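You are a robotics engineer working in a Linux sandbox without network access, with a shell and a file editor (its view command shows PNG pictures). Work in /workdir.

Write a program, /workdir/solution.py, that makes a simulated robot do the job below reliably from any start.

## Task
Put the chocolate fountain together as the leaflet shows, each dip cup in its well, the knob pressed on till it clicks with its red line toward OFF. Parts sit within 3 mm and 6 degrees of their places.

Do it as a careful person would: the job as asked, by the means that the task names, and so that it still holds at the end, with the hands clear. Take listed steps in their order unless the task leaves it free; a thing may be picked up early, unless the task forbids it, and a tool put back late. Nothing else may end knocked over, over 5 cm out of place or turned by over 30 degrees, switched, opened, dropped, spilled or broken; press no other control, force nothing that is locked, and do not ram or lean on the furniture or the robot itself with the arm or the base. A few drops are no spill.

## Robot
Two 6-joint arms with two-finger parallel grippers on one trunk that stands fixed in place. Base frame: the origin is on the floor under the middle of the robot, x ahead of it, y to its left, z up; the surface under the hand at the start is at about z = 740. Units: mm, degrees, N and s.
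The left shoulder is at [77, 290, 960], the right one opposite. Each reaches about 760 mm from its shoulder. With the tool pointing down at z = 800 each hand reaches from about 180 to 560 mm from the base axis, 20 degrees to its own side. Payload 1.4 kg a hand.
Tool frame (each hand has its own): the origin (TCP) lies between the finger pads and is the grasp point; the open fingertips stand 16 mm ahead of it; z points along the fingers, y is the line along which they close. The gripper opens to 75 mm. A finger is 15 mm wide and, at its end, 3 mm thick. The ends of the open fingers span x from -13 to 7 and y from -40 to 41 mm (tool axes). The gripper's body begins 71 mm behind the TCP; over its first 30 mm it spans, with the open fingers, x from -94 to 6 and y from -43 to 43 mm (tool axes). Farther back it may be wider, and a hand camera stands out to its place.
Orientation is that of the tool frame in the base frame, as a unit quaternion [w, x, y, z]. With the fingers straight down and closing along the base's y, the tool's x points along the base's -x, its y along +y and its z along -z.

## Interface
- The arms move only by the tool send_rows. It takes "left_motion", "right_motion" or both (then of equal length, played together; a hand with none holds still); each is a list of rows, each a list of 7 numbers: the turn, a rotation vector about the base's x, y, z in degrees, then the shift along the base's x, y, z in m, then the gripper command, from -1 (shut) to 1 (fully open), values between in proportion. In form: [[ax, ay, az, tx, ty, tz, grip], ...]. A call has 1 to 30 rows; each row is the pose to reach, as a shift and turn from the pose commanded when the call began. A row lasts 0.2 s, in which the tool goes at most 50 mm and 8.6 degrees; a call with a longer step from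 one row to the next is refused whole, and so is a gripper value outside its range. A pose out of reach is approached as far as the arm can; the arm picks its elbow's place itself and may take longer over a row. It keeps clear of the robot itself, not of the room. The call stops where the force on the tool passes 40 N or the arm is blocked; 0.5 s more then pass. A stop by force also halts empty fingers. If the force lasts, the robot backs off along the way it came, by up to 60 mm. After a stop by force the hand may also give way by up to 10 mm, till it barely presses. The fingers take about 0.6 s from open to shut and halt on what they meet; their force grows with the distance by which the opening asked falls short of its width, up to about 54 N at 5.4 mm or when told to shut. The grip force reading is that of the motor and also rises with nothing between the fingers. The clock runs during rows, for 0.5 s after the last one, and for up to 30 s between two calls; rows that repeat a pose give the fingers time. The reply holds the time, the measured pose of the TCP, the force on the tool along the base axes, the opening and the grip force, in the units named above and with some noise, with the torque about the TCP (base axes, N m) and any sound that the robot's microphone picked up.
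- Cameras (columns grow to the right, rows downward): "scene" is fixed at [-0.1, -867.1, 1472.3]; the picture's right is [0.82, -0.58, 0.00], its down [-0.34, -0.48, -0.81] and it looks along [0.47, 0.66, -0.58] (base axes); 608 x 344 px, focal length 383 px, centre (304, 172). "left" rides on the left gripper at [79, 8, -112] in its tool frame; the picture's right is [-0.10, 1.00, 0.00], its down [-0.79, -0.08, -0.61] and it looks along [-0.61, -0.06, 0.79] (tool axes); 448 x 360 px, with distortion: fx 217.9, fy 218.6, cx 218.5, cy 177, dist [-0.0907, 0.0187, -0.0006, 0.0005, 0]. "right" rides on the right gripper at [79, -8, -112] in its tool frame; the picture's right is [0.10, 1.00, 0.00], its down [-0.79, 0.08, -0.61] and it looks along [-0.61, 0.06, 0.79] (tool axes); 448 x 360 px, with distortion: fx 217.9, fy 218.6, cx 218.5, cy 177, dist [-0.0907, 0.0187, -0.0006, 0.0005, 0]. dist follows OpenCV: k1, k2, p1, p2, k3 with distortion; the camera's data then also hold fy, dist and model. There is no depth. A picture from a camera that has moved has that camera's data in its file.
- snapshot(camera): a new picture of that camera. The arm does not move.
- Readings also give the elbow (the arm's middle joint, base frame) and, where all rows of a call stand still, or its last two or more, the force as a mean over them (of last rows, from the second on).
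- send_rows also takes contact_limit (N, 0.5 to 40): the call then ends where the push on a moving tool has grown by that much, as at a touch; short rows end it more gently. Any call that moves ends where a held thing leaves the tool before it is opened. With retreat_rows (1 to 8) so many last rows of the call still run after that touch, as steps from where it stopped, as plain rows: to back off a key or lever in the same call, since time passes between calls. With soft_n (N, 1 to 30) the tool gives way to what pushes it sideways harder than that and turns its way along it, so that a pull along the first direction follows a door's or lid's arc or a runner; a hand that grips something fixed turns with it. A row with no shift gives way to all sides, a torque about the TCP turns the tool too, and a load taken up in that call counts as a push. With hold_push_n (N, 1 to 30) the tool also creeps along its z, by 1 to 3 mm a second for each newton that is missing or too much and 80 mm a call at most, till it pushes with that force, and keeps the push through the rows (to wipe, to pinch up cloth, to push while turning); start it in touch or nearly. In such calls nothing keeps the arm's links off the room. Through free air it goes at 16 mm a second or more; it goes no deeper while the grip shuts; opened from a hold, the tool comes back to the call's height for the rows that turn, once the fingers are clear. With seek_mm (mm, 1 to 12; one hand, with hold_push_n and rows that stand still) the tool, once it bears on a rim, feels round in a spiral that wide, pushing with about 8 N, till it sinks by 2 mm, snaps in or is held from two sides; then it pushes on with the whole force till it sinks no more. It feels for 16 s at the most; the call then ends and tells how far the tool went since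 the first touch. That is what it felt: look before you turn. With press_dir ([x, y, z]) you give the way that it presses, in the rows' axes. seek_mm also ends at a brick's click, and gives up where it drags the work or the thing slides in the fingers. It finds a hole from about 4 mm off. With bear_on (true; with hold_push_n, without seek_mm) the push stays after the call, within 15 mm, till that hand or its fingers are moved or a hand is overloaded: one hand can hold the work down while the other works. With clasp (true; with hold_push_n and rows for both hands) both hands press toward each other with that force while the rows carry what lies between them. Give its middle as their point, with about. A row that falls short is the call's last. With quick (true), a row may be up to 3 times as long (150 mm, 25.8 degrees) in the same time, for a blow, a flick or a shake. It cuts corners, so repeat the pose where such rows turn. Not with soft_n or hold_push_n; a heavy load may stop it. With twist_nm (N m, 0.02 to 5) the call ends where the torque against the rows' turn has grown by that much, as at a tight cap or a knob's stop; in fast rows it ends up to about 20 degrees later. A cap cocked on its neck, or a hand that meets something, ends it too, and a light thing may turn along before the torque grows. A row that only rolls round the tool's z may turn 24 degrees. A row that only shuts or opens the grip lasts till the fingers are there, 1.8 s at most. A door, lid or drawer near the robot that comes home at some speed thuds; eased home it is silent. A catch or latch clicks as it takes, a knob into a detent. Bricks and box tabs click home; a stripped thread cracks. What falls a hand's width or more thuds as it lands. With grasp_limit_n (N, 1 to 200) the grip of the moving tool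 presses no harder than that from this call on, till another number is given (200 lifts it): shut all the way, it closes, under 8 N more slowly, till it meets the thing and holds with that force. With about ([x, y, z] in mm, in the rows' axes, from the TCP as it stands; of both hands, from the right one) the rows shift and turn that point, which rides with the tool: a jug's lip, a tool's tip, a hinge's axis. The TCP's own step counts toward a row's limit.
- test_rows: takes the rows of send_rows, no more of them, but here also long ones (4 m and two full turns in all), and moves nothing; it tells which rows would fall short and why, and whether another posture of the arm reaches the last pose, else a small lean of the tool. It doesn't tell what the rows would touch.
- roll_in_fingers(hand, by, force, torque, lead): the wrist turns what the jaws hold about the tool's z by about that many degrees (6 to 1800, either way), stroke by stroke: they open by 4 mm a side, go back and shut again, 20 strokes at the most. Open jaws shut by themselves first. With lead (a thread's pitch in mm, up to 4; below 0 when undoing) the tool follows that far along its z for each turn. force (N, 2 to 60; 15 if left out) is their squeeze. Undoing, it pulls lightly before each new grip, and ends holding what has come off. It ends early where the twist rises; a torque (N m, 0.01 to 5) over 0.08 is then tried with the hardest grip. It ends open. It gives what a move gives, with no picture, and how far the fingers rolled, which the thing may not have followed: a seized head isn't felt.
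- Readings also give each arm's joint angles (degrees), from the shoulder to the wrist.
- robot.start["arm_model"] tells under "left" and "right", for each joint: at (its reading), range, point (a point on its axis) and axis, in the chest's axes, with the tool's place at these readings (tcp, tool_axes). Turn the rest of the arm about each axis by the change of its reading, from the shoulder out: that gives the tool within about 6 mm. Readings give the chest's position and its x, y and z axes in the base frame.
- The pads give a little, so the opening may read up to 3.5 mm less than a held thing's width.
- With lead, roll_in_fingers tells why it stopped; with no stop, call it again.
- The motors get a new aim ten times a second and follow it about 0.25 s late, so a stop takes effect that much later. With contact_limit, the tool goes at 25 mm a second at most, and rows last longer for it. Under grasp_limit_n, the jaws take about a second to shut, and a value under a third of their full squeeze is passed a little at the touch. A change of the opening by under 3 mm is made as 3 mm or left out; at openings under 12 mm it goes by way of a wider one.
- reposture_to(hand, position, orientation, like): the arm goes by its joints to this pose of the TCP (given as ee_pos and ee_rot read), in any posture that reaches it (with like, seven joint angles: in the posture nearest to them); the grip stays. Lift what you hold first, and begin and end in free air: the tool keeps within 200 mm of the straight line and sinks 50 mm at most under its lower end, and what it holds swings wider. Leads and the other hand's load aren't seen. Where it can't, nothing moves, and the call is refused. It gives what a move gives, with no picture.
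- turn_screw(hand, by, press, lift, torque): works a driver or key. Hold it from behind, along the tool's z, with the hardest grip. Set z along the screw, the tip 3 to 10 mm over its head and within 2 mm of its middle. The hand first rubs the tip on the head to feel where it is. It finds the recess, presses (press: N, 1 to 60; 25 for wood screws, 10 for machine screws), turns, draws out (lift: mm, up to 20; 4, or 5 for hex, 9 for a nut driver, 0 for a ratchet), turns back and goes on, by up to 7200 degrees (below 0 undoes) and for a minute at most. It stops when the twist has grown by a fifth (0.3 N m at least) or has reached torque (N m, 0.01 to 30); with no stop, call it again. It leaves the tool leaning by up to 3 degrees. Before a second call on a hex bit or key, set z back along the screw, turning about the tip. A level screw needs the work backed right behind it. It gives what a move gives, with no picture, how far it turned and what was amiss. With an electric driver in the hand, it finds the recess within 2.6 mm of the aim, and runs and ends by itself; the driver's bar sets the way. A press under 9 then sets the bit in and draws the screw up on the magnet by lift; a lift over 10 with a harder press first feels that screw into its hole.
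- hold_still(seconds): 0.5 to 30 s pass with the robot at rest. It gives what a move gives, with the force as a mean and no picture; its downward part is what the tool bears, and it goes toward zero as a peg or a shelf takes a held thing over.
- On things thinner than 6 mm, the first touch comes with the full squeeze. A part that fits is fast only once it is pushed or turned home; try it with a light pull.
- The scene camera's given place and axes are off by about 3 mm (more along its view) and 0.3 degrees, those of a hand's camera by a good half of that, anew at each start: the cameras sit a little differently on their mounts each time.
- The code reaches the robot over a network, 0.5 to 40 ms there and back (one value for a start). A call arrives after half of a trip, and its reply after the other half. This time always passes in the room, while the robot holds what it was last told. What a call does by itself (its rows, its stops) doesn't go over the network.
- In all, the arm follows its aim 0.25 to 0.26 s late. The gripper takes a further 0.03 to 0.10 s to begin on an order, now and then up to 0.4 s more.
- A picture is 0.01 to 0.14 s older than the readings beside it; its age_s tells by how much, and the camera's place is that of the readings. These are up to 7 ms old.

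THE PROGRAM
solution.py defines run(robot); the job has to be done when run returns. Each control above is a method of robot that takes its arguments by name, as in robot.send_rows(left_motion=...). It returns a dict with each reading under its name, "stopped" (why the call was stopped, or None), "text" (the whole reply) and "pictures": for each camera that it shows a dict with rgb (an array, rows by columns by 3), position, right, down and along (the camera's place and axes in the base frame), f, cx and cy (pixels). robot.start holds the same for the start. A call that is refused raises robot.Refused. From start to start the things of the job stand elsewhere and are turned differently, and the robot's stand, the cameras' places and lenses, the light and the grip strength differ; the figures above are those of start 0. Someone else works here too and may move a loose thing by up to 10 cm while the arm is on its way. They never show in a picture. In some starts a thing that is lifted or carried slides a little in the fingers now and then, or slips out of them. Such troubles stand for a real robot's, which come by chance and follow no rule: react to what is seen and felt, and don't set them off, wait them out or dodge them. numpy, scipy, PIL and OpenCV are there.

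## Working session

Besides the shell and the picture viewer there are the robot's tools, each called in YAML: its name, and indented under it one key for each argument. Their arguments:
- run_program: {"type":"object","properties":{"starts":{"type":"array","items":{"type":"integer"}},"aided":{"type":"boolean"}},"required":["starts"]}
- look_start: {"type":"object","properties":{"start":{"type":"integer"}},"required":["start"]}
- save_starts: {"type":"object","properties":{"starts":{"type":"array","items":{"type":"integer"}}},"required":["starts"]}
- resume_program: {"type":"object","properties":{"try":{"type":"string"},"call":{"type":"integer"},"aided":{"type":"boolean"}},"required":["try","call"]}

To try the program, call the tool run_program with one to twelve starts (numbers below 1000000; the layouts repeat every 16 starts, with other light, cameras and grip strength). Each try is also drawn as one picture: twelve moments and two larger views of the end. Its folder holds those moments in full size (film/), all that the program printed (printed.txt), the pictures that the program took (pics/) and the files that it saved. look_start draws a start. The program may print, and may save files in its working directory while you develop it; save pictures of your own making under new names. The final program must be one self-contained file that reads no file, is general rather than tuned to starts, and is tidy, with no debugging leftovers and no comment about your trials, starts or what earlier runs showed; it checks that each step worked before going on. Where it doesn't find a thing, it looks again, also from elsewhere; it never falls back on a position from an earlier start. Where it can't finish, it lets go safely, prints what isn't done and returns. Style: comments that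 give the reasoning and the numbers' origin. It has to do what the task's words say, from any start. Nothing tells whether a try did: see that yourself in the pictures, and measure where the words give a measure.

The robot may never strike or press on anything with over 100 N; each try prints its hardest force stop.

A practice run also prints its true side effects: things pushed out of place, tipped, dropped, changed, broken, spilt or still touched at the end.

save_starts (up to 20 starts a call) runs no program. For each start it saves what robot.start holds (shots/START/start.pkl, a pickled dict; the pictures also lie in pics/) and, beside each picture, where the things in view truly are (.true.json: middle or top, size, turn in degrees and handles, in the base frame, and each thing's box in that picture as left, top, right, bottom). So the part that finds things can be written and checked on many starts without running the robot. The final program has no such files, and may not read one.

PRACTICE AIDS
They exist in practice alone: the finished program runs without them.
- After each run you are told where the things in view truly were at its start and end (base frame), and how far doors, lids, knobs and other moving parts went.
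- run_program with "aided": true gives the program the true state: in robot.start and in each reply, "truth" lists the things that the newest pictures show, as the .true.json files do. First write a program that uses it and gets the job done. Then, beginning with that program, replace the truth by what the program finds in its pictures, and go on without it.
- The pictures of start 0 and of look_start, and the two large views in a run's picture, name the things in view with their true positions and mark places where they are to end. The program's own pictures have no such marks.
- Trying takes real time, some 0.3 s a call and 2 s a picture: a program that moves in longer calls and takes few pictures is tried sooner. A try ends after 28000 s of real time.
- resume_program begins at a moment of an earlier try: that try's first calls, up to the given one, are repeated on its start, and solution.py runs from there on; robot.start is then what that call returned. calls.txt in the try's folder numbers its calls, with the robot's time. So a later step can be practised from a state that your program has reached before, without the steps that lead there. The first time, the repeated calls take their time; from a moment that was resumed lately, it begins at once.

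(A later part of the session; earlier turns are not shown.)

```bash
cd /workdir; cat src/s1_kin.py src/s2_shapes.py
```

```text
import functools
import itertools

import cv2
import numpy as np
from scipy.spatial.distance import cdist
from scipy.spatial.transform import Rotation

TABLE_Z = 740.0
UP = np.array([0.0, 0.0, 1.0])
SIDES = ("left", "right")


# ---------------------------------------------------------------- geometry

def turn(vector):
    """Rotation matrix of a rotation vector in degrees."""
    return cv2.Rodrigues(np.radians(np.asarray(vector, float)))[0]


def turn_vector(matrix):
    return Rotation.from_matrix(matrix).as_rotvec(degrees=True)


def about_z(angle):
    return turn([0.0, 0.0, angle])


def wrap(angle):
    return (angle + 180.0) % 360.0 - 180.0


def bearing(vector):
    return float(np.degrees(np.arctan2(vector[1], vector[0])))


def unit(vectors):
    return vectors / (np.linalg.norm(vectors, axis=-1, keepdims=True) + 1e-12)


class Pose:
    """A frame: origin p in mm, axes as the columns of R."""

    def __init__(self, p, R=None):
        self.p = np.array(p, float)
        self.R = np.eye(3) if R is None else np.array(R, float)

    def __matmul__(self, other):
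        return Pose(self.p + self.R @ other.p, self.R @ other.R)

    def inverse(self):
        return Pose(-self.R.T @ self.p, self.R.T)

    def to_world(self, points):
        return np.asarray(points, float) @ self.R.T + self.p

    def to_local(self, points):
        return (np.asarray(points, float) - self.p) @ self.R

    def shifted(self, shift):
        return Pose(self.p + shift, self.R)

    def twisted(self, twist):
        """Shifted by twist[:3] and turned by twist[3:] about its own origin."""
        return Pose(self.p + twist[:3], turn(twist[3:]) @ self.R)

    def twist_to(self, other):
        return np.r_[other.p - self.p, turn_vector(other.R @ self.R.T)]

    def nudged(self, twist):
        """Like twisted, for a twist given in this frame's own axes."""
        return self @ Pose(twist[:3], turn(twist[3:]))

    def leverage(self):
        """Maps a small nudge of this frame to a twist about the base's origin."""
        arm = np.radians(np.cross(self.p, self.R.T).T)
        return np.block([[self.R, arm], [np.zeros((3, 3)), self.R]])

    def lean(self):
        return float(np.degrees(np.arccos(np.clip(self.R[2, 2], -1.0, 1.0))))


def tool_axes(heading, tilt):
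    """Jaws level, fingers tilted from straight down toward the heading."""
    return about_z(heading) @ turn([0.0, -tilt, 0.0]) @ np.diag([-1.0, 1.0, -1.0])


# -------------------------------------------------------------- kinematics

class Chain:
    """One arm's kinematics. Lengths and joint ranges are those of arm_model.

    The angles are: heading of the arm's plane, shoulder, elbow and wrist
    pitch (as the robot reads them), side swing and roll of the wrist.
    """

    SHOULDER, UPPER, FORE, WRIST, HAND, TCP_OFFSET = 20.0, 264.0, 252.3, 73.9, 166.4, 44.0
    STRAIGHT = 13.76  # elbow reading at which upper arm and forearm are in line
    LOW = np.array([-140.0, -88.0, 22.0, -88.0, -88.0, -118.0])  # a straighter elbow steers poorly
    HIGH = np.array([140.0, 118.0, 175.0, 88.0, 88.0, 118.0])

    def __init__(self, foot):
        self.foot = np.array(foot, float)

    def frames(self, q, errors=None):
        """The foot's frame, the frame after each joint, and the TCP's pose.

        errors holds a nudge for each of the first seven.
        """
        steps = ((self.foot, [0, 0, 0]),
                 ([0, 0, 0], [0, 0, q[0]]),
                 ([self.SHOULDER, 0, 0], [0, q[1] - 90.0, 0]),
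                 ([self.UPPER, 0, 0], [0, q[2] - self.STRAIGHT, 0]),
                 ([self.FORE, 0, 0], [0, q[3] + self.STRAIGHT, 0]),
                 ([self.WRIST, 0, 0], [0, 0, q[4]]),
                 ([0, 0, 0], [q[5], 0, 0]))
        frame, frames = Pose([0, 0, 0]), []
        for link, (shift, rotation) in enumerate(steps):
            frame = frame @ Pose(shift, turn(rotation))
            if errors is not None:
                frame = frame.nudged(errors[link])
            frames.append(frame)
        tool = Pose([self.HAND, 0, -self.TCP_OFFSET], [[0, 0, 1], [0, 1, 0], [-1, 0, 0]])
        return frames + [frame @ tool]

    def pose(self, q):
        return self.frames(q)[-1]

    def solve(self, pose):
        """Elbow-up joint angles for a TCP pose. The farther it is out of reach, the more the elbow is overbent."""
        wrist = pose.to_world([-self.TCP_OFFSET, 0.0, -self.HAND]) - self.foot
        heading = bearing(wrist)
        axes = about_z(-heading) @ pose.R
        pitch = np.degrees(np.arctan2(-axes[2, 2], axes[0, 2]))
        swing = np.degrees(np.arcsin(np.clip(axes[1, 2], -1.0, 1.0)))
        jaws = about_z(-swing) @ turn([0.0, -pitch, 0.0]) @ axes[:, 1]
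        roll = np.degrees(np.arctan2(jaws[2], jaws[1]))
        out = np.hypot(*wrist[:2]) - self.SHOULDER - self.WRIST * np.cos(np.radians(pitch))
        rise = wrist[2] + self.WRIST * np.sin(np.radians(pitch))
        cosine = (out**2 + rise**2 - self.UPPER**2 - self.FORE**2) / (2 * self.UPPER * self.FORE)
        bend = np.arccos(max(cosine, -1.0)) if cosine < 1.0 else -np.arccosh(cosine)
        lift = np.arctan2(rise, out) + np.arctan2(self.FORE * np.sin(bend),
                                                  self.UPPER + self.FORE * np.cos(bend))
        shoulder, elbow = 90.0 - np.degrees(lift), np.degrees(bend) + self.STRAIGHT
        return np.array([heading, shoulder, elbow, pitch + 90.0 - shoulder - elbow, swing, roll])

    def margin(self, q):
        """Degrees left to the nearest joint limit."""
        return float(np.minimum(q - self.LOW, self.HIGH - q).min())


# ------------------------------------------------------------------ shapes

class Lathe:
    """A solid of revolution about z.

    Its section is a run of (radius, height, shows) corners that goes up the
    inside and down the outside; a corner that shows is seen as a ring.
    """

    def __init__(self, corners, place=(0, 0, 0)):
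        corners = np.array(corners, float)
        self.pose = Pose(place)
        self.corners, self.rings = corners[:, :2], corners[corners[:, 2] > 0, :2]
        self.start, self.end = self.corners[:-1], self.corners[1:].copy()
        self.end[self.end[:, 1] == self.start[:, 1], 1] -= 0.01  # a flat face is a very flat cone
        self.slope = (self.end[:, 0] - self.start[:, 0]) / (self.end[:, 1] - self.start[:, 1])
        self.low = np.minimum(self.start[:, 1], self.end[:, 1])
        self.high = np.maximum(self.start[:, 1], self.end[:, 1])
        self.bound = np.hypot(*self.corners.T).max()

    def edges(self, eye):
        """Points on the rings and on the outline seen from eye, and the step from each to the next."""
        lines = []
        for radius, height in self.rings:
            angles = np.linspace(0, 2 * np.pi, int(np.clip(1.6 * radius, 16, 56)), endpoint=False)
            out = np.c_[np.cos(angles), np.sin(angles), 0 * angles] * radius
            lines.append((out + height * UP, np.cross(UP, out) * angles[1]))
        for start, end, slope in zip(self.start, self.end, self.slope):
            grazing = (start[0] + slope * (eye[2] - start[1])) / np.hypot(*eye[:2])
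            if start[1] - end[1] > 4 and abs(grazing) < 0.95:
                for angle in np.arctan2(eye[1], eye[0]) + np.arccos(grazing) * np.array([1, -1]):
                    axes = np.array([[np.cos(angle), np.sin(angle), 0], UP])
                    lines.append(line_points(start @ axes, end @ axes, 3.0))
        return lines

    def hides(self, points, rays):
        """Whether the ray from each point meets the solid (a quadratic for each cone)."""
        radius = self.start[:, 0] + self.slope * (points[:, 2:] - self.start[:, 1])
        growth = self.slope * rays[:, 2:]
        a = (rays[:, :2]**2).sum(1, keepdims=True) - growth**2 + 1e-12
        b = (points[:, :2] * rays[:, :2]).sum(1, keepdims=True) - radius * growth
        square = b**2 - a * ((points[:, :2]**2).sum(1, keepdims=True) - radius**2)
        way = (-b + np.sqrt(np.abs(square)) * np.array([1, -1])[:, None, None]) / a
        height = points[:, 2:] + way * rays[:, 2:]
        return ((square > 0) & (way > 2.0) & (height >= self.low) & (height <= self.high)).any((0, 2))

    def distance(self, points):
        """Each point's distance from the surface; below 0 within its outside."""
        offsets = np.c_[np.hypot(points[:, 0], points[:, 1]), points[:, 2]][:, None] - self.start
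        sides = self.end - self.start
        shares = (offsets[..., 0] * sides[:, 0] + offsets[..., 1] * sides[:, 1]) / (sides**2).sum(1)
        gaps = np.hypot(*(offsets - shares.clip(0, 1)[..., None] * sides).T).min(0, initial=np.inf)
        within = ((points[:, 2:] > self.low) & (points[:, 2:] < self.high)
                  & (offsets[..., 0] < self.slope * offsets[..., 1])).any(1)
        return np.where(within, -gaps, gaps)


class Block:
    """A box that stands on the origin of its frame."""

    def __init__(self, size, pose=None):
        self.size = np.array(size, float)
        self.pose = (pose or Pose([0, 0, 0])) @ Pose(UP * self.size / 2)
        self.bound = np.linalg.norm(self.size) / 2

    def edges(self, eye):
        corners = np.array(list(itertools.product((-0.5, 0.5), repeat=3))) * self.size
        return [line_points(a, b, 10.0) for a, b in itertools.combinations(corners, 2)
                if (a != b).sum() == 1 and np.linalg.norm(a - b) > 20]

    def hides(self, points, rays):
        ways = (self.size / 2 * np.array([1, -1])[:, None, None] - points) / (rays + 1e-12)
        return ways.max(0).min(1) > np.maximum(ways.min(0).max(1), 0.0) + 1.0

    def distance(self, points):
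        beyond = np.abs(points) - self.size / 2
        return np.linalg.norm(beyond.clip(0), axis=1) + beyond.max(1).clip(None, 0)


def line_points(start, end, spacing):
    count = max(2, int(np.linalg.norm(end - start) / spacing))
    step = (end - start) / count
    return start + (np.arange(count)[:, None] + 0.5) * step, np.tile(step, (count, 1))


class Kind:
    """What a thing looks like, and how it is held: by this width, at this height."""

    def __init__(self, colour, solids, width=None, grip_height=None):
        self.colour, self.solids = colour, solids
        self.width, self.grip_height = width, grip_height
        points = np.vstack([solid.pose.to_world(line[0]) for solid in solids
                            for line in solid.edges(np.array([1e4, 0, 0]))])
        self.radius, self.height = np.hypot(*points[:, :2].T).max(), points[:, 2].max()


# The sizes (mm) were measured in close pictures from the hand cameras.
SPIGOT = 7.0                          # each part of the tower sinks this far over the one below
PLATE = (170.0, 320.0, 26.0)          # base frame of the fountain: x points away from the knob
HOUSING_X, HOUSING_TOP = 17.6, 74.0
SHAFT_X = -67.0
WELLS = {"teal cup": (40.0, 118.2), "pink cup": (-40.0, 118.2),    # the leaflet's FROM ABOVE
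         "purple cup": (40.0, -118.2), "yellow cup": (-40.0, -118.2)}
LEAFLET_LEAN = 27.0


def tube(height, *below):
    """The tower's tube, with its spigot on top and these corners under its shoulder."""
    shoulder = height - SPIGOT
    return Lathe([(12.2, 0, 0), (12.2, height, 1), (16.4, height - 0.2, 1), (16.4, shoulder, 1),
                  (21, shoulder, 1), *below])


def tier(radius):
    return Kind("pale", [tube(32, (21, 10.7, 1), (radius, 1.6, 1), (radius, 0, 0))], 42, 21)


def cup(colour):
    section = [(0, 3, 0), (18.6, 3, 0), (22.3, 46, 1), (24, 46, 1), (20.2, 0, 1)]
    return Kind(colour, [Lathe(section)], 46, 36)


KINDS = {
    "base": Kind("dark", [
        Block(PLATE),
        Lathe([(12, 50, 0), (12, HOUSING_TOP, 1), (16.6, HOUSING_TOP, 1), (16.6, 67, 1), (49.6, 67, 1),
               (56.5, 53.5, 1), (56.5, 36.6, 1), (56.5, 26, 0)], (HOUSING_X, 0, 0)),
        Lathe([(0, 36, 0), (3, 36, 0), (3, 26, 0)], (SHAFT_X, 0, 0)),
        *[Lathe([(22.4, PLATE[2], 1)], (x, y, 0)) for x, y in WELLS.values()]]),
    "leaflet": Kind("pale", [Block((1, 420, 297), Pose([0, 0, 0], turn([0, LEAFLET_LEAN, 0])))]),
    "holder": Kind("wood", [Block((80, 80, 8)), Block((44, 44, 52), Pose([0, 0, 8]))]),
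    "knob": Kind("pale", [Lathe([(0, 17.5, 0), (10.8, 17.5, 1), (11.3, 0, 1)])], 22, 14),
    "basin": Kind("pale", [tube(58, (21, 2.6, 1)),
                           Lathe([(21, 2, 0), (54, 2, 0), (71.1, 33, 1), (75.5, 33, 1), (56, 0, 0)])],
                  42, 44),
    "long sleeve": Kind("dark", [tube(44, (21, 0, 1))], 42, 24),
    "short sleeve": Kind("pale", [tube(30, (21, 0, 1))], 42, 16),
    "large tier": tier(56), "medium tier": tier(46), "small tier": tier(36),
    "crown": Kind("dark", [Lathe([(6.5, 13, 0), (6.5, 16, 1), (18, 16, 1), (25, 26, 1), (27, 26, 1),
                                  (26.5, 15, 1), (21, 15, 0), (21, 0, 1)])], 54, 21),
    "auger": Kind("pale", [Lathe([(0, 233, 0), (5, 233, 1), (5, 0, 1)])], 10, 224),
    **{name: cup(name.split()[0]) for name in WELLS},
}


def finger_points(gap, side):
    """Points on one finger, a wedge, in the tool frame; its outline is from the other hand's camera."""
    points = []
    for z in (16, 8, 0, -10, -20, -30, -40, -51, -62):
        back, thickness = (np.interp(-z, (-16, 0, 40, 62), values) for values in ((-3, -13, -55, -94), (3, 6, 19, 27)))
        points += [(x, side * (gap / 2 + y), z) for x in np.linspace(7, back, int((39 - back) / 16))
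                   for y in (0, thickness)]
    return np.array(points)
```

```bash
cd /workdir; cat src/s3_picture.py src/s4_world.py
```

```text
# ---------------------------------------------------------------- pictures

# Logarithms of red/green, blue/green and brightness, less those of the table top, which takes
# out the light and each camera's cast: mean and spread, as sampled on the things themselves.
COLOURS = {"table": ((0.0, 0.0, -0.05), (0.05, 0.05, 0.35)),
           "pale": ((0.19, 0.13, 0.1), (0.06, 0.07, 0.5)),
           "dark": ((0.5, -0.01, -1.0), (0.12, 0.09, 0.4)),
           "wood": ((0.36, -0.18, 0.0), (0.06, 0.07, 0.3)),
           "teal": ((-0.8, 0.23, -0.7), (0.25, 0.07, 0.6)),
           "pink": ((0.76, 0.45, -0.2), (0.18, 0.09, 0.6)),
           "purple": ((0.47, 0.87, -0.7), (0.1, 0.16, 0.6)),
           "yellow": ((0.39, -1.05, -0.5), (0.1, 0.25, 0.6))}
LABELS = {colour: label for label, colour in enumerate(COLOURS)}
TABLE, UNSEEN = LABELS["table"], -1


class Picture:
    """A hand camera's picture, with the joint angles at which it was taken."""

    def __init__(self, data, side, q, gap, mount):
        self.side, self.q, self.rgb = side, q, data["rgb"]
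        self.focal = np.array([data["f"], data.get("fy", data["f"])])
        self.centre = np.array([data["cx"], data["cy"]]) - 0.5  # pixel middles are whole numbers here
        self.lens = data.get("dist", np.zeros(5))
        # The offset keeps the grain of dark areas from counting as contrast.
        self.tone = cv2.GaussianBlur(2 * np.log(self.rgb.astype(np.float32) + 120), (0, 0), 0.7)
        self.free = self.clear_of_hand(gap, mount)
        logs = np.log(cv2.GaussianBlur(self.rgb.astype(np.float32), (0, 0), 0.8) + 10)
        self.hue = logs @ np.array([[1, 0, 1 / 3], [-1, -1, 1 / 3], [0, 1, 1 / 3]], np.float32)
        self.labels = None

    def label(self, table_hue):
        """Give each pixel its likeliest colour."""
        costs = [(((self.hue - table_hue - mean) / spread)**2 + 2 * np.log(spread)).sum(-1)
                 for mean, spread in np.array(list(COLOURS.values()), np.float32)]
        self.labels = np.where(self.free, np.argmin(costs, axis=0), UNSEEN).astype(np.int8)

    def labels_at(self, camera, points):
        return lookup(self.labels, self.project(camera, points))

    def project(self, camera, points):
        x, y, z = np.moveaxis(camera.to_local(points), -1, 0)
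        z = np.maximum(z, np.hypot(x, y) / 2.5 + 1e-6)  # what lies beside or behind lands outside the picture
        x, y = x / z, y / z
        k1, k2, p1, p2, k3 = self.lens
        square = x * x + y * y
        gain = 1 + square * (k1 + square * (k2 + square * k3)) + 2 * (p2 * x + p1 * y)
        return np.stack([(x * gain + square * p2) * self.focal[0] + self.centre[0],
                         (y * gain + square * p1) * self.focal[1] + self.centre[1]], -1)

    def clear_of_hand(self, gap, mount):
        """1 where the picture shows neither its own border nor the gripper."""
        free = np.zeros(self.rgb.shape[:2], np.uint8)
        free[1:-1, 1:-1] = 1
        rail = np.array(list(itertools.product((7, -94), (-45, 45), (-60, -100))))
        for corners in (finger_points(gap, 1), finger_points(gap, -1), rail):
            hull = cv2.convexHull(np.round(self.project(mount, corners)).astype(np.int32))
            cv2.fillConvexPoly(free, hull, 0)
        return cv2.erode(free, np.ones((7, 7), np.uint8))

    def shows(self, pixels):
        return lookup(self.free, pixels) > 0

    def find_edges(self, pixels, normals, reach):
        """How far along each normal the nearest clear edge lies, and how clear it is (0 to 1)."""
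        offsets = np.arange(-np.ceil(reach.max()) - 1, np.ceil(reach.max()) + 1.1, 0.25)
        across = (pixels[:, None] + normals[:, None] * offsets[:, None]).astype(np.float32)
        along = (normals[:, None, ::-1] * [-1, 1]).astype(np.float32)
        profile = sum(cv2.remap(self.tone, across + step * along, None, cv2.INTER_CUBIC,
                                borderMode=cv2.BORDER_REPLICATE) for step in (-1, 0, 1)) / 3
        slope = np.linalg.norm(profile[:, 4:] - profile[:, :-4], axis=-1)
        before, here, after, offsets = slope[:, :-2], slope[:, 1:-1], slope[:, 2:], offsets[3:-3]
        peaks = here * ((here >= before) & (here > after) & (np.abs(offsets) <= reach[:, None]))
        best = np.arange(len(pixels)), (peaks * np.exp(-1.4 * (offsets / reach[:, None])**2)).argmax(1)
        bend = np.minimum(before[best] - 2 * here[best] + after[best], -1e-9)
        between = np.clip(0.5 * (before[best] - after[best]) / bend, -1, 1)
        return offsets[best[1]] + 0.25 * between, np.clip((peaks[best] - 0.025) / 0.1, 0, 1)


def lookup(image, pixels):
    """The image's values at these pixels; outside it, those of its border."""
    index = (pixels + 0.5).astype(np.int32)
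    return image[index[..., 1].clip(0, image.shape[0] - 1), index[..., 0].clip(0, image.shape[1] - 1)]


# --------------------------------------------------------------- estimator

class Thing:
    """A thing in the room. Its pose is `anchor`, nudged by its six numbers of the state.

    The anchor is given in its carrier's frame: the room (None), a hand's side or another thing.
    """

    def __init__(self, name, slot):
        self.name, self.kind, self.slot = name, KINDS[name], slot
        self.anchor = self.carrier = None
        self.placed = False
        self.mark = None  # of the knob: degrees from its own x to its red line


class World:
    """One Kalman filter over the arms' errors and the poses of all things.

    The hands are read up to a centimetre and some degrees from where they are,
    while the parts have about a millimetre of play. So each picture is matched
    edge by edge to the shapes above, which tells both where the things are and
    how the readings err.
    """

    FOOT_DOUBT = (7.0, 1.0)    # mm and degrees by which an arm's foot may differ from the model
    LINK_DOUBT = (2.0, 0.7)    # the same for each link
    JOINT_DOUBT = 3.0          # degrees by which a joint's zero may be off
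    SAG_DOUBT = 2.0            # degrees a pitch joint gives under an arm reaching 500 mm
    MOUNT_DOUBT = (1.5, 0.25)  # the hand camera's mount
    REST_DOUBT = (0.7, 0.2)    # what the model leaves over; it changes with the posture
    EDGE_DOUBT = 1.0           # pixels, for an edge point with no other within 4 pixels
    JOINT_AXES = (2, 1, 1, 1, 2, 0)

    def __init__(self, chains, mounts, names):
        self.chains, self.mounts = chains, mounts
        self.q = dict.fromkeys(SIDES)
        doubts = []

        def slot(values):
            doubts.extend(values)
            return np.arange(len(doubts) - len(values), len(doubts))

        link_doubts = np.tile(np.repeat(self.LINK_DOUBT, 3), (7, 1))
        link_doubts[0] = np.repeat(self.FOOT_DOUBT, 3)
        link_doubts[np.arange(1, 7), np.add(self.JOINT_AXES, 3)] = self.JOINT_DOUBT
        self.links = {side: np.array([slot(row) for row in link_doubts]) for side in SIDES}
        self.sag = {side: slot([self.SAG_DOUBT] * 3) for side in SIDES}
        self.mount = {side: slot(np.repeat(self.MOUNT_DOUBT, 3)) for side in SIDES}
        self.rest = {side: slot(np.repeat(self.REST_DOUBT, 3)) for side in SIDES}
        self.things = [Thing(name, slot(np.zeros(6))) for name in names]
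        self.state, self.spread = np.zeros(len(doubts)), np.diag(np.square(doubts))

    def __getitem__(self, name):
        return next(thing for thing in self.things if thing.name == name)

    def known(self):
        return [thing for thing in self.things if thing.anchor is not None]

    def put(self, thing, anchor, doubt, carrier=None):
        """Start a thing's estimate afresh."""
        thing.anchor, thing.carrier = anchor, carrier
        self.state[thing.slot] = self.spread[thing.slot] = self.spread[:, thing.slot] = 0.0
        self.loosen(thing.slot, doubt)

    def loosen(self, slot, doubt):
        self.spread[slot, slot] += np.square(doubt)

    def moved(self, side, q):
        """Note new joint angles. The leftover error fades over some 20 degrees of travel."""
        if self.q[side] is not None:
            kept = np.exp(-np.linalg.norm(q - self.q[side]) / 20.0)
            slot = self.rest[side]
            self.state[slot] *= kept
            self.spread[slot] *= kept
            self.spread[:, slot] *= kept
            self.loosen(slot, np.repeat(self.REST_DOUBT, 3) * np.sqrt(1 - kept**2))
        self.q[side] = q

    # Each frame comes with its effect: the twist it makes for a change of the state.

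    def nudge(self, pose, effect, slot):
        pose, effect = pose.nudged(self.state[slot]), effect.copy()
        effect[:, slot] += pose.leverage()
        return pose, effect

    def link_frames(self, side, q):
        """Where the links truly are at these readings, and the load on each pitch joint."""
        chain = self.chains[side]
        slopes = np.radians(np.cumsum(q[1:4]) - [90.0, 90.0 + chain.STRAIGHT, 90.0])
        spans = np.cos(slopes) * [chain.UPPER, chain.FORE, chain.WRIST + 60.0]  # out to the hand's mass
        loads = np.cumsum(spans[::-1])[::-1] / 500.0
        errors = self.state[self.links[side]]
        errors[2:5, 4] += loads * self.state[self.sag[side]]
        return chain.frames(q, errors), loads

    def joints_for(self, side, pose, rounds=3):
        """The joint readings at which the hand truly has this pose."""
        chain = self.chains[side]
        q = chain.solve(pose)
        for _ in range(rounds):
            true = self.link_frames(side, q)[0][-1].nudged(self.state[self.rest[side]])
            q = chain.solve(pose @ true.inverse() @ chain.pose(q))
        return q

    def hand_frame(self, side, q=None):
        frames, loads = self.link_frames(side, self.q[side] if q is None else q)
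        effect = np.zeros((6, len(self.state)))
        for frame, slot in zip(frames, self.links[side]):
            effect[:, slot] = frame.leverage()
        effect[:, self.sag[side]] = effect[:, self.links[side][2:5, 4]] * loads
        return self.nudge(frames[-1], effect, self.rest[side])

    def camera_frame(self, side, q=None):
        hand, effect = self.hand_frame(side, q)
        return self.nudge(hand @ self.mounts[side], effect, self.mount[side])

    def frame(self, thing):
        if thing.carrier is None:
            return self.nudge(thing.anchor, np.zeros((6, len(self.state))), thing.slot)
        pose, effect = self.hand_frame(thing.carrier) if thing.carrier in SIDES else self.frame(thing.carrier)
        return self.nudge(pose @ thing.anchor, effect, thing.slot)

    def pose(self, thing):
        return self.frame(thing)[0]

    def hand(self, side):
        return self.hand_frame(side)[0]

    def camera(self, picture):
        return self.camera_frame(picture.side, picture.q)[0]

    def solids(self, without=()):
        """Every known thing's solids with their poses."""
        poses = [(thing, self.pose(thing)) for thing in self.known() if thing not in without]
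        return [(solid, pose @ solid.pose) for thing, pose in poses for solid in thing.kind.solids]

    def hidden(self, points, eye, solids):
        rays, hidden = unit(eye - points), np.zeros(len(points), bool)
        for solid, pose in solids:
            hidden |= solid.hides(pose.to_local(points), rays @ pose.R)
        return hidden

    def visible_edges(self, picture, things):
        """For each thing, the edge points that the picture should show and their steps, in its frame."""
        camera, solids, edges = self.camera(picture), self.solids(), {}
        for thing in things:
            pose = self.pose(thing)
            lines = [(solid.pose.to_world(points), steps @ solid.pose.R.T) for solid in thing.kind.solids
                     for points, steps in solid.edges((pose @ solid.pose).to_local(camera.p))]
            points, steps = (np.vstack(part) for part in zip(*lines))
            keep = picture.shows(picture.project(camera, pose.to_world(points)))
            keep[keep] = ~self.hidden(pose.to_world(points[keep]), camera.p, solids)
            if keep.sum() >= 8:
                edges[thing] = points[keep], steps[keep]
        return edges

    def pixel_rows(self, picture, thing, points, normals):
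        """How far each of the thing's points moves along its normal in the picture, per unit of the state."""
        (camera, camera_effect), (pose, effect) = self.camera_frame(picture.side, picture.q), self.frame(thing)
        points = pose.to_world(points)
        moves = picture.project(camera, points + 0.01 * np.eye(3)[:, None]) - picture.project(camera, points)
        gradient = (moves * normals).sum(-1).T / 0.01
        return np.c_[gradient, np.radians(np.cross(points, gradient))] @ (effect - camera_effect)

    def weigh_in(self, prior, rows, misses, weights, tolerance):
        """Set the state from the prior and these measurements, with outliers weighed down.

        Returns the spread that goes with it.
        """
        misses, trust = misses + rows @ (self.state - prior), weights
        for softness in (4.0, 2.0, 1.0, 1.0):
            trust = weights / (1 + ((misses - rows @ (self.state - prior)) / (softness * tolerance))**2)
            spread = np.linalg.solve(np.eye(len(prior)) + self.spread @ (rows.T * trust) @ rows, self.spread)
            self.state = prior + spread @ rows.T @ (trust * misses)
        return (spread + spread.T) / 2

    def match(self, picture, things):
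        """Fit the state to the edges of these things. Returns the share of each one's edges that fit."""
        self.moved(picture.side, picture.q)
        edges = self.visible_edges(picture, things)
        prior, spread, shares = self.state.copy(), self.spread, {}
        for least in (3.0, 2.0, 1.5, 1.5) if edges else ():
            camera, found = self.camera(picture), []
            for thing, (points, steps) in edges.items():
                pose = self.pose(thing)
                pixels = picture.project(camera, pose.to_world(points))
                strides = picture.project(camera, pose.to_world(points + steps)) - pixels
                normals = unit(strides[:, ::-1] * [-1, 1])
                rows = self.pixel_rows(picture, thing, points, normals)
                doubt = np.sqrt(np.abs(((rows @ spread) * rows).sum(1)))
                misses, clear = picture.find_edges(pixels, normals, np.clip(2.5 * doubt, least, 7.0))
                lengths = np.minimum(np.linalg.norm(strides, axis=1) / 4.0, 1.0)
                shares[thing] = np.average((np.abs(misses) < 1.0) & (clear > 0.15), weights=lengths)
                found.append((rows, misses, clear * lengths / self.EDGE_DOUBT**2))
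            spread = self.weigh_in(prior, *(np.concatenate(part) for part in zip(*found)), 0.6)
        self.spread = spread
        return shares
```

```bash
cd /workdir; cat src/s5_find.py src/s6_plan.py
```

```text
# ----------------------------------------------------------------- finding

CELL = 3.0  # mm between the places of the table that are tried
AREA = np.stack(np.meshgrid(np.arange(200, 860, CELL), np.arange(-780, 700, CELL), [TABLE_Z],
                            indexing="ij"), -1)[:, :, 0]  # all that either hand can reach, and a margin
ON_TABLE = np.array([1.0, 1.0, 0.0, 0.0, 0.0, 0.0])  # a standing thing can only be elsewhere in x and y


def table_hue(world, pictures):
    """The commonest colour on the middle of the table."""
    points = AREA[30:170:4, 100:420:4].reshape(-1, 3)
    pixels = [picture.project(world.camera(picture), points) for picture in pictures]
    hues = np.vstack([lookup(picture.hue, at[picture.shows(at)]) for picture, at in zip(pictures, pixels)])
    hue = np.median(hues, axis=0)
    for reach in (0.15, 0.1, 0.06):
        hue = np.median(hues[np.linalg.norm((hues - hue)[:, :2], axis=1) < reach], axis=0)
    return hue


def outline_scores(picture, camera, kind, places):
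    """How well a round part standing at each place explains the colours, from 0 to 1.

    Seen from the camera, each of its rings covers a disc of the table. Just inside
    the outline of these discs has to be the part's colour, just outside the table's.
    """
    rings = np.vstack([solid.corners for solid in kind.solids])
    height = camera.p[2] - places[0, 2]
    growth = height / (height - rings[:, 1])
    angles = np.linspace(0, 2 * np.pi, 20, endpoint=False)
    ways = np.c_[np.cos(angles), np.sin(angles), 0 * angles]
    away = (places - camera.p) * [1, 1, 0]
    ahead = (away @ ways.T)[..., None]
    outermost = (ahead * (growth - 1) + rings[:, 0] * growth).argmax(-1)[..., None]
    outline = places[:, None] + away[:, None] * (growth[outermost] - 1) + ways * (rings[:, 0] * growth)[outermost]
    margin = ways * (2.4 + 0.03 * kind.radius) * np.hypot(1, ahead / height)
    outside, inside, deeper = (picture.labels_at(camera, outline + side * margin) for side in (1.2, -1, -2.2))
    own, seen = LABELS[kind.colour], (outside != UNSEEN) & (inside != UNSEEN)
    fits = (inside == own) * (0.5 + 0.5 * (deeper == own)) * (outside != own) * (0.6 + 0.4 * (outside == TABLE))
    return (fits * seen).sum(1) / np.maximum(seen.sum(1), 0.8 * len(ways))


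def sightings(world, picture, kind, places):
    """The places, with their scores, at which the picture seems to show a part of this kind."""
    camera = world.camera(picture)
    # Farther off, or from lower down, parts are too small or hide each other.
    range_limit = 2.0 * (camera.p[2] - TABLE_Z - 0.7 * kind.height)
    places = places[np.einsum("ij,ij->i", places - camera.p, places - camera.p) < range_limit**2]
    places = places[picture.labels_at(camera, places + [-0.6 * kind.radius, 0, 3]) == LABELS[kind.colour]]
    for y in (-0.7, 0.7):
        places = places[picture.labels_at(camera, places + [0, y * kind.radius, kind.height / 3]) != TABLE]
    beside = places[:, None] + np.array([(0, 1, 0), (0, -1, 0), (-1, 0, 0)]) * (kind.radius + 10)
    places = places[(picture.labels_at(camera, beside) == TABLE).any(1)]
    found = []
    scores = outline_scores(picture, camera, kind, places) if len(places) else np.zeros(1)
    while scores.max() > 0.5:
        near = np.linalg.norm(places - places[scores.argmax()], axis=1) < kind.radius + 10
        top = near & (scores > scores.max() - 0.1)
        found.append((places[top].mean(0), scores.max()))
        scores[near] = 0
    return found


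def find_round_parts(world, pictures, things, tolerance):
    """Put each of these things where most pictures agree that it stands, within `tolerance` mm.

    The best supported go first, so that two parts alike in colour don't claim one place.
    """
    places = AREA.reshape(-1, 3)
    for thing in things:
        thing.anchor = None
    seen = {kind: [(picture, *sighting) for picture in pictures
                   for sighting in sightings(world, picture, kind, places)]
            for kind in {thing.kind for thing in things}}
    offers = []
    for kind, found in seen.items():
        for _, place, _ in found:
            group = [other for other in found if np.linalg.norm(other[1] - place) < tolerance]
            offers.append((sum((score - 0.4)**2 for _, _, score in group), kind, place, group))
    marks = []
    for support, kind, place, group in sorted(offers, key=lambda offer: -offer[0]):
        waiting = [thing for thing in things if thing.kind is kind and thing.anchor is None]
        probe = place[None] + 5 * UP
        room = min((solid.distance(pose.to_local(probe))[0] for solid, pose in world.solids()), default=np.inf)
        if waiting and support > 0.04 and room > 0.6 * kind.radius:
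            world.put(waiting[0], Pose(place), 30 * ON_TABLE)
            marks += [(picture, waiting[0], picture.project(world.camera(picture), spot + kind.height / 2 * UP))
                      for picture, spot, _ in group]
    fit_marks(world, marks)


def fit_marks(world, marks):
    """Fit the state to the pixels at which things' middles were sighted, good to about 3 pixels."""
    prior, spread = world.state.copy(), world.spread
    for tolerance in (8.0, 4.0, 2.0) if marks else ():
        rows, misses = [], []
        for picture, thing, pixel in marks:
            middle = thing.kind.height / 2 * UP
            rows.extend(world.pixel_rows(picture, thing, np.array([middle, middle]), np.eye(2)))
            misses.extend(pixel - picture.project(world.camera(picture), world.pose(thing).to_world(middle)))
        spread = world.weigh_in(prior, np.array(rows), np.array(misses), np.full(len(rows), 1 / 9), tolerance)
    world.spread = spread


def colour_map(world, pictures, colour, height):
    """For each cell of the area, the share of the pictures that show this colour at this height."""
    votes, views = np.zeros(AREA.shape[:2], np.float32), np.full(AREA.shape[:2], 0.01, np.float32)
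    for picture in pictures:
        labels = picture.labels_at(world.camera(picture), AREA + height * UP)
        votes += labels == LABELS[colour]
        views += labels != UNSEEN
    return votes / views


def find_rectangle(shares, depth, width, yaws, sides):
    """The pose at which a rectangle best covers a colour map, and a score up to 1.

    `sides` lists the outward directions of the sides along which the colour has to end.
    """
    reach = np.arange(-int(np.hypot(depth, width) / 2 / CELL) - 5, int(np.hypot(depth, width) / 2 / CELL) + 6)
    cells = np.stack(np.meshgrid(reach, reach, indexing="ij"), -1) * CELL
    best = None, 0.0
    for yaw in yaws:
        local = cells @ about_z(yaw)[:2, :2]
        beyond = np.abs(local) - [depth / 2, width / 2]
        kernel = np.zeros(cells.shape[:2], np.float32)
        for side in sides:
            facing = (local @ side > 0) & (beyond @ np.abs(side[::-1]) < 0)
            for sign in (1, -1):
                band = facing & (np.abs(sign * (beyond @ np.abs(side)) - 5) < 5)
                kernel -= sign * band / band.sum() / len(sides)
        scores = cv2.filter2D(shares, -1, kernel, borderType=cv2.BORDER_REPLICATE)
        if scores.max() > best[1]:
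            best = Pose(AREA.reshape(-1, 3)[scores.argmax()], about_z(yaw)), scores.max()
    return best


def find_square_things(world, pictures, things):
    """Put the base, the auger's holder (with the auger in it) and the leaflet where they show."""
    around = np.array([(-1, 0), (0, 1), (0, -1), (1, 0)])
    doubt = 4 * ON_TABLE + [0, 0, 0, 0, 0, 2]
    for thing in things:
        shares = colour_map(world, pictures, thing.kind.colour, 20 if thing.name == "base" else 4)
        if thing.name == "base":
            pose, score = find_rectangle(shares, *PLATE[:2], range(-90, 90, 2), around)
        elif thing.name == "holder":
            pose, score = find_rectangle(shares, 80, 80, range(-45, 45, 5), around)
        else:  # of the leaflet only a strip along its foot is sought; it faces the robot
            pose, score = find_rectangle(shares, 30, 420, range(-30, 31, 2), around[:3])
            pose = pose and pose @ Pose([-15, 0, 0])
        if score < 0.4:
            continue
        if thing.name == "base":  # the plate looks the same both ways round, but the housing is off its middle
            dark = colour_map(world, pictures, "pale", HOUSING_TOP)
            cells = [np.round((pose.to_world([x + dx, dy, 0]) - AREA[0, 0])[:2] / CELL).astype(int)
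                     for x in (HOUSING_X, -HOUSING_X) for dx, dy in ((14, 0), (-14, 0), (0, 14), (0, -14))]
            steel = np.array([dark[tuple(cell)] for cell in cells]).reshape(2, 4).sum(1)
            print("steel", steel)  #dbg
            pose = pose @ Pose([0, 0, 0], about_z(180 * steel.argmax()))
        print(thing.name, score)  #dbg
        world.put(thing, pose, doubt)
        if thing.name == "holder":
            world.put(world["auger"], Pose([0, 0, 8]), [1.5, 1.5, 0, 1, 1, 0], thing)


# ---------------------------------------------------------------- planning

GRIP_POINT = np.array([3.0, 0.0, 10.0])  # a part's axis goes through here, near the fingers' ends
AMPLE = 25.0                             # mm of room that is enough
TILTS = np.arange(0, 91, 5)
HEADINGS = np.arange(0, 360, 10)
# The table, and the kitchen counter that overhangs its far edge.
FURNITURE = [(block, block.pose) for block in (Block((1000, 2000, 40), Pose([650, 0, TABLE_Z - 40])),
                                               Block((600, 2000, 80), Pose([1060, 0, 1070])))]


@functools.lru_cache(maxsize=None)
def hand_balls(gap):
    """Balls (x, y, z in the tool frame, and radius) that cover the hand and its camera."""
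    fingers = np.vstack([finger_points(gap, 1), finger_points(gap, -1)])
    rail = [(x, y * max(31, gap / 2 + 13), z, 15) for x in np.linspace(-6, -81, 5)
            for y in np.linspace(-1, 1, 5) for z in (-75, -92)]
    motor = [(-44, 0, -120, 38), (-44, 0, -160, 42)]
    camera = [(15, 0, -130, 14), (40, 0, -128, 13), (62, 0, -125, 13), (86, 8, -121, 17), (86, -8, -121, 17)]
    return np.vstack([np.c_[fingers, np.zeros(len(fingers))], rail, motor, camera])


def load_balls(kind, pose):
    """Points on a carried part that has this pose in the tool frame."""
    lines = [solid.pose.to_world(line[0][::3]) for solid in kind.solids for line in solid.edges(np.array([1e4, 0, 0]))]
    points = pose.to_world(np.vstack(lines))
    return np.c_[points, np.full(len(points), 2.0)]


def grasp_pose(kind, place, heading, tilt):
    axes = tool_axes(heading, tilt)
    return Pose(place + kind.grip_height * UP - axes @ GRIP_POINT, axes)


def hover_pose(grasp):
    """Back from a grasp, where the fingers are clear of the part and the camera sees all of it."""
    return grasp.shifted(-60 * grasp.R[:, 2] - 50 * grasp.R[2, 2] * UP)


def taking_gap(kind):
    return min(kind.width + 20, 75)


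def leaving_gap(kind):
    return kind.width + 12


class Planner:
    """Chooses grasps and ways that are in reach and clear of what the world holds now."""

    def __init__(self, world, without=()):
        self.world = world
        self.solids = world.solids(without) + FURNITURE
        self.origins = np.array([pose.p for _, pose in self.solids])
        self.bounds = np.array([solid.bound for solid, _ in self.solids])

    def gaps(self, side, q, balls):
        """The arm's distance from each solid, up to AMPLE."""
        frames = self.world.link_frames(side, q)[0]
        links = np.vstack([np.linspace(frames[3].p, frames[4].p, 6), frames[5].p])  # forearm and wrist
        centres, radii = np.vstack([frames[-1].to_world(balls[:, :3]), links]), np.r_[balls[:, 3], [45.0] * 7]
        near = cdist(self.origins, centres) - self.bounds[:, None] - radii < AMPLE
        gaps = np.full(len(self.solids), AMPLE)
        for index in np.flatnonzero(near.any(1)):
            (solid, pose), some = self.solids[index], near[index]
            gaps[index] = (solid.distance(pose.to_local(centres[some])) - radii[some]).min(initial=AMPLE)
        return gaps

    def pose_cost(self, side, poses, balls):
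        """Grows as the arm nears a joint's limit or a solid in any of these poses; infinite where it can't be."""
        chain, margin, gaps = self.world.chains[side], 99.0, AMPLE
        for pose in poses:
            if chain.margin(chain.solve(pose)) < -40:  # more than the arm's errors can make up for
                return np.inf
            q = self.world.joints_for(side, pose, rounds=1)
            margin = min(margin, chain.margin(q))
            if margin >= 0:
                gaps = np.minimum(gaps, self.gaps(side, q, balls))
            if margin < 0 or gaps.min() < 3:
                return np.inf
        return max(0.0, 20 - margin)**2 / 40 + ((AMPLE - gaps)**2).sum() / AMPLE

    def grasp_costs(self, kind, place, gap, lift, tilts):
        """By side, tilt and heading, the cost of taking or leaving a part here, with `lift` mm straight up."""
        costs = np.full((len(SIDES), len(TILTS), len(HEADINGS)), np.inf)
        for index in np.ndindex(costs.shape):
            side, tilt, heading = SIDES[index[0]], TILTS[index[1]], HEADINGS[index[2]]
            swing = wrap(heading - bearing(place - self.world.chains[side].foot))
            if abs(swing) <= 100 - 0.6 * tilt and tilts[0] <= tilt <= tilts[1]:
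                grasp = grasp_pose(kind, place, heading, tilt)
                hover = hover_pose(grasp)
                poses = grasp, hover, grasp.shifted(lift * UP), grasp.shifted((hover.p - grasp.p) / 2)
                # A tilt of about 25 degrees gives the camera its best view of a held part and its seat.
                costs[index] = self.pose_cost(side, poses, hand_balls(gap)) + abs(tilt - 25) / 15 + abs(swing) / 30
        return costs

    def sweep(self, side, start, goal):
        """Poses from start to goal in even steps of distance, heading and height from the arm's foot."""
        foot = self.world.chains[side].foot
        ends = np.array([(np.hypot(*(pose.p - foot)[:2]), bearing(pose.p - foot), pose.p[2]) for pose in (start, goal)])
        first, last = about_z(-ends[0, 1]) @ start.R, about_z(-ends[1, 1]) @ goal.R
        length = max(np.linalg.norm(goal.p - start.p) / 25, np.linalg.norm(start.twist_to(goal)[3:]) / 6)
        poses = []
        for share in np.linspace(0, 1, int(length) + 2)[1:]:
            radius, heading, height = ends[0] + share * (ends[1] - ends[0])
            poses.append(Pose(foot * [1, 1, 0] + about_z(heading) @ [radius, 0, height],
                              about_z(heading) @ turn(share * turn_vector(last @ first.T)) @ first))
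        return poses

    def raised(self, side, pose, height, radius):
        """The pose taken up to this height and in to this radius, or as near to it as is in reach."""
        chain = self.world.chains[side]
        offset = (pose.p - chain.foot) * [1, 1, 0]
        for change in (0, -10, -20, 20, -35, -50, 50, -75, -100, 100, -140, -180):
            out = unit(offset) * (min(np.linalg.norm(offset), radius) + change)
            via = Pose(chain.foot * [1, 1, 0] + out + max(height, pose.p[2]) * UP, pose.R)
            if chain.margin(self.world.joints_for(side, via)) > 2:
                return via
        return pose

    def route(self, side, goal, balls):
        """Legs (lists of joint angles) to the goal: up, across and down. None if no way is clear.

        The way across is over the height of all loose parts, as one may have been moved unseen.
        """
        start, chain = self.world.hand(side), self.world.chains[side]
        lowest = min((balls[:, :3] @ pose.R[2] - balls[:, 3]).min() for pose in (start, goal))
        floor = TABLE_Z + 75 - lowest if np.linalg.norm((goal.p - start.p)[:2]) > 60 else 0.0
        at_ends = np.minimum(*(self.gaps(side, self.world.joints_for(side, pose), balls) for pose in (start, goal)))
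        wanted, best = np.minimum(at_ends - 3, 22.0), (None, -12.0)
        base = max(floor, min(start.p[2], goal.p[2]))
        for rise, radius in itertools.product((0, 40, 90, 150, 220, 300), (999, 450, 340)):
            stops = [start, *(self.raised(side, pose, base + rise, radius) for pose in (start, goal)), goal]
            legs = [[self.world.joints_for(side, pose) for pose in self.sweep(side, a, b)]
                    for a, b in zip(stops, stops[1:]) if np.linalg.norm(a.twist_to(b)) > 0.5]
            if any(chain.margin(q) < -3 for leg in legs for q in leg):
                continue
            gaps = np.min([at_ends] + [self.gaps(side, q, balls) for leg in legs for q in leg], axis=0)
            if (gaps >= wanted).all():
                return legs
            if (gaps - wanted).min() > best[1] and (gaps > np.minimum(wanted, 5)).all():
                best = legs, (gaps - wanted).min()
        return best[0]


def pair_costs(take, leave):
    """For each turn of the part (in steps of HEADINGS), the cost of the best way to carry it over."""
    return np.array([(take + np.roll(leave, -step, axis=2)).min() for step in range(len(HEADINGS))])


def best_pair(take, leave, step):
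    """Side, tilt, and the headings for taking and leaving, of the best way with that turn."""
    total = take + np.roll(leave, -step, axis=2)
    side, tilt, heading = np.unravel_index(total.argmin(), total.shape)
    return SIDES[side], TILTS[tilt], HEADINGS[heading], HEADINGS[heading] + HEADINGS[step]
```

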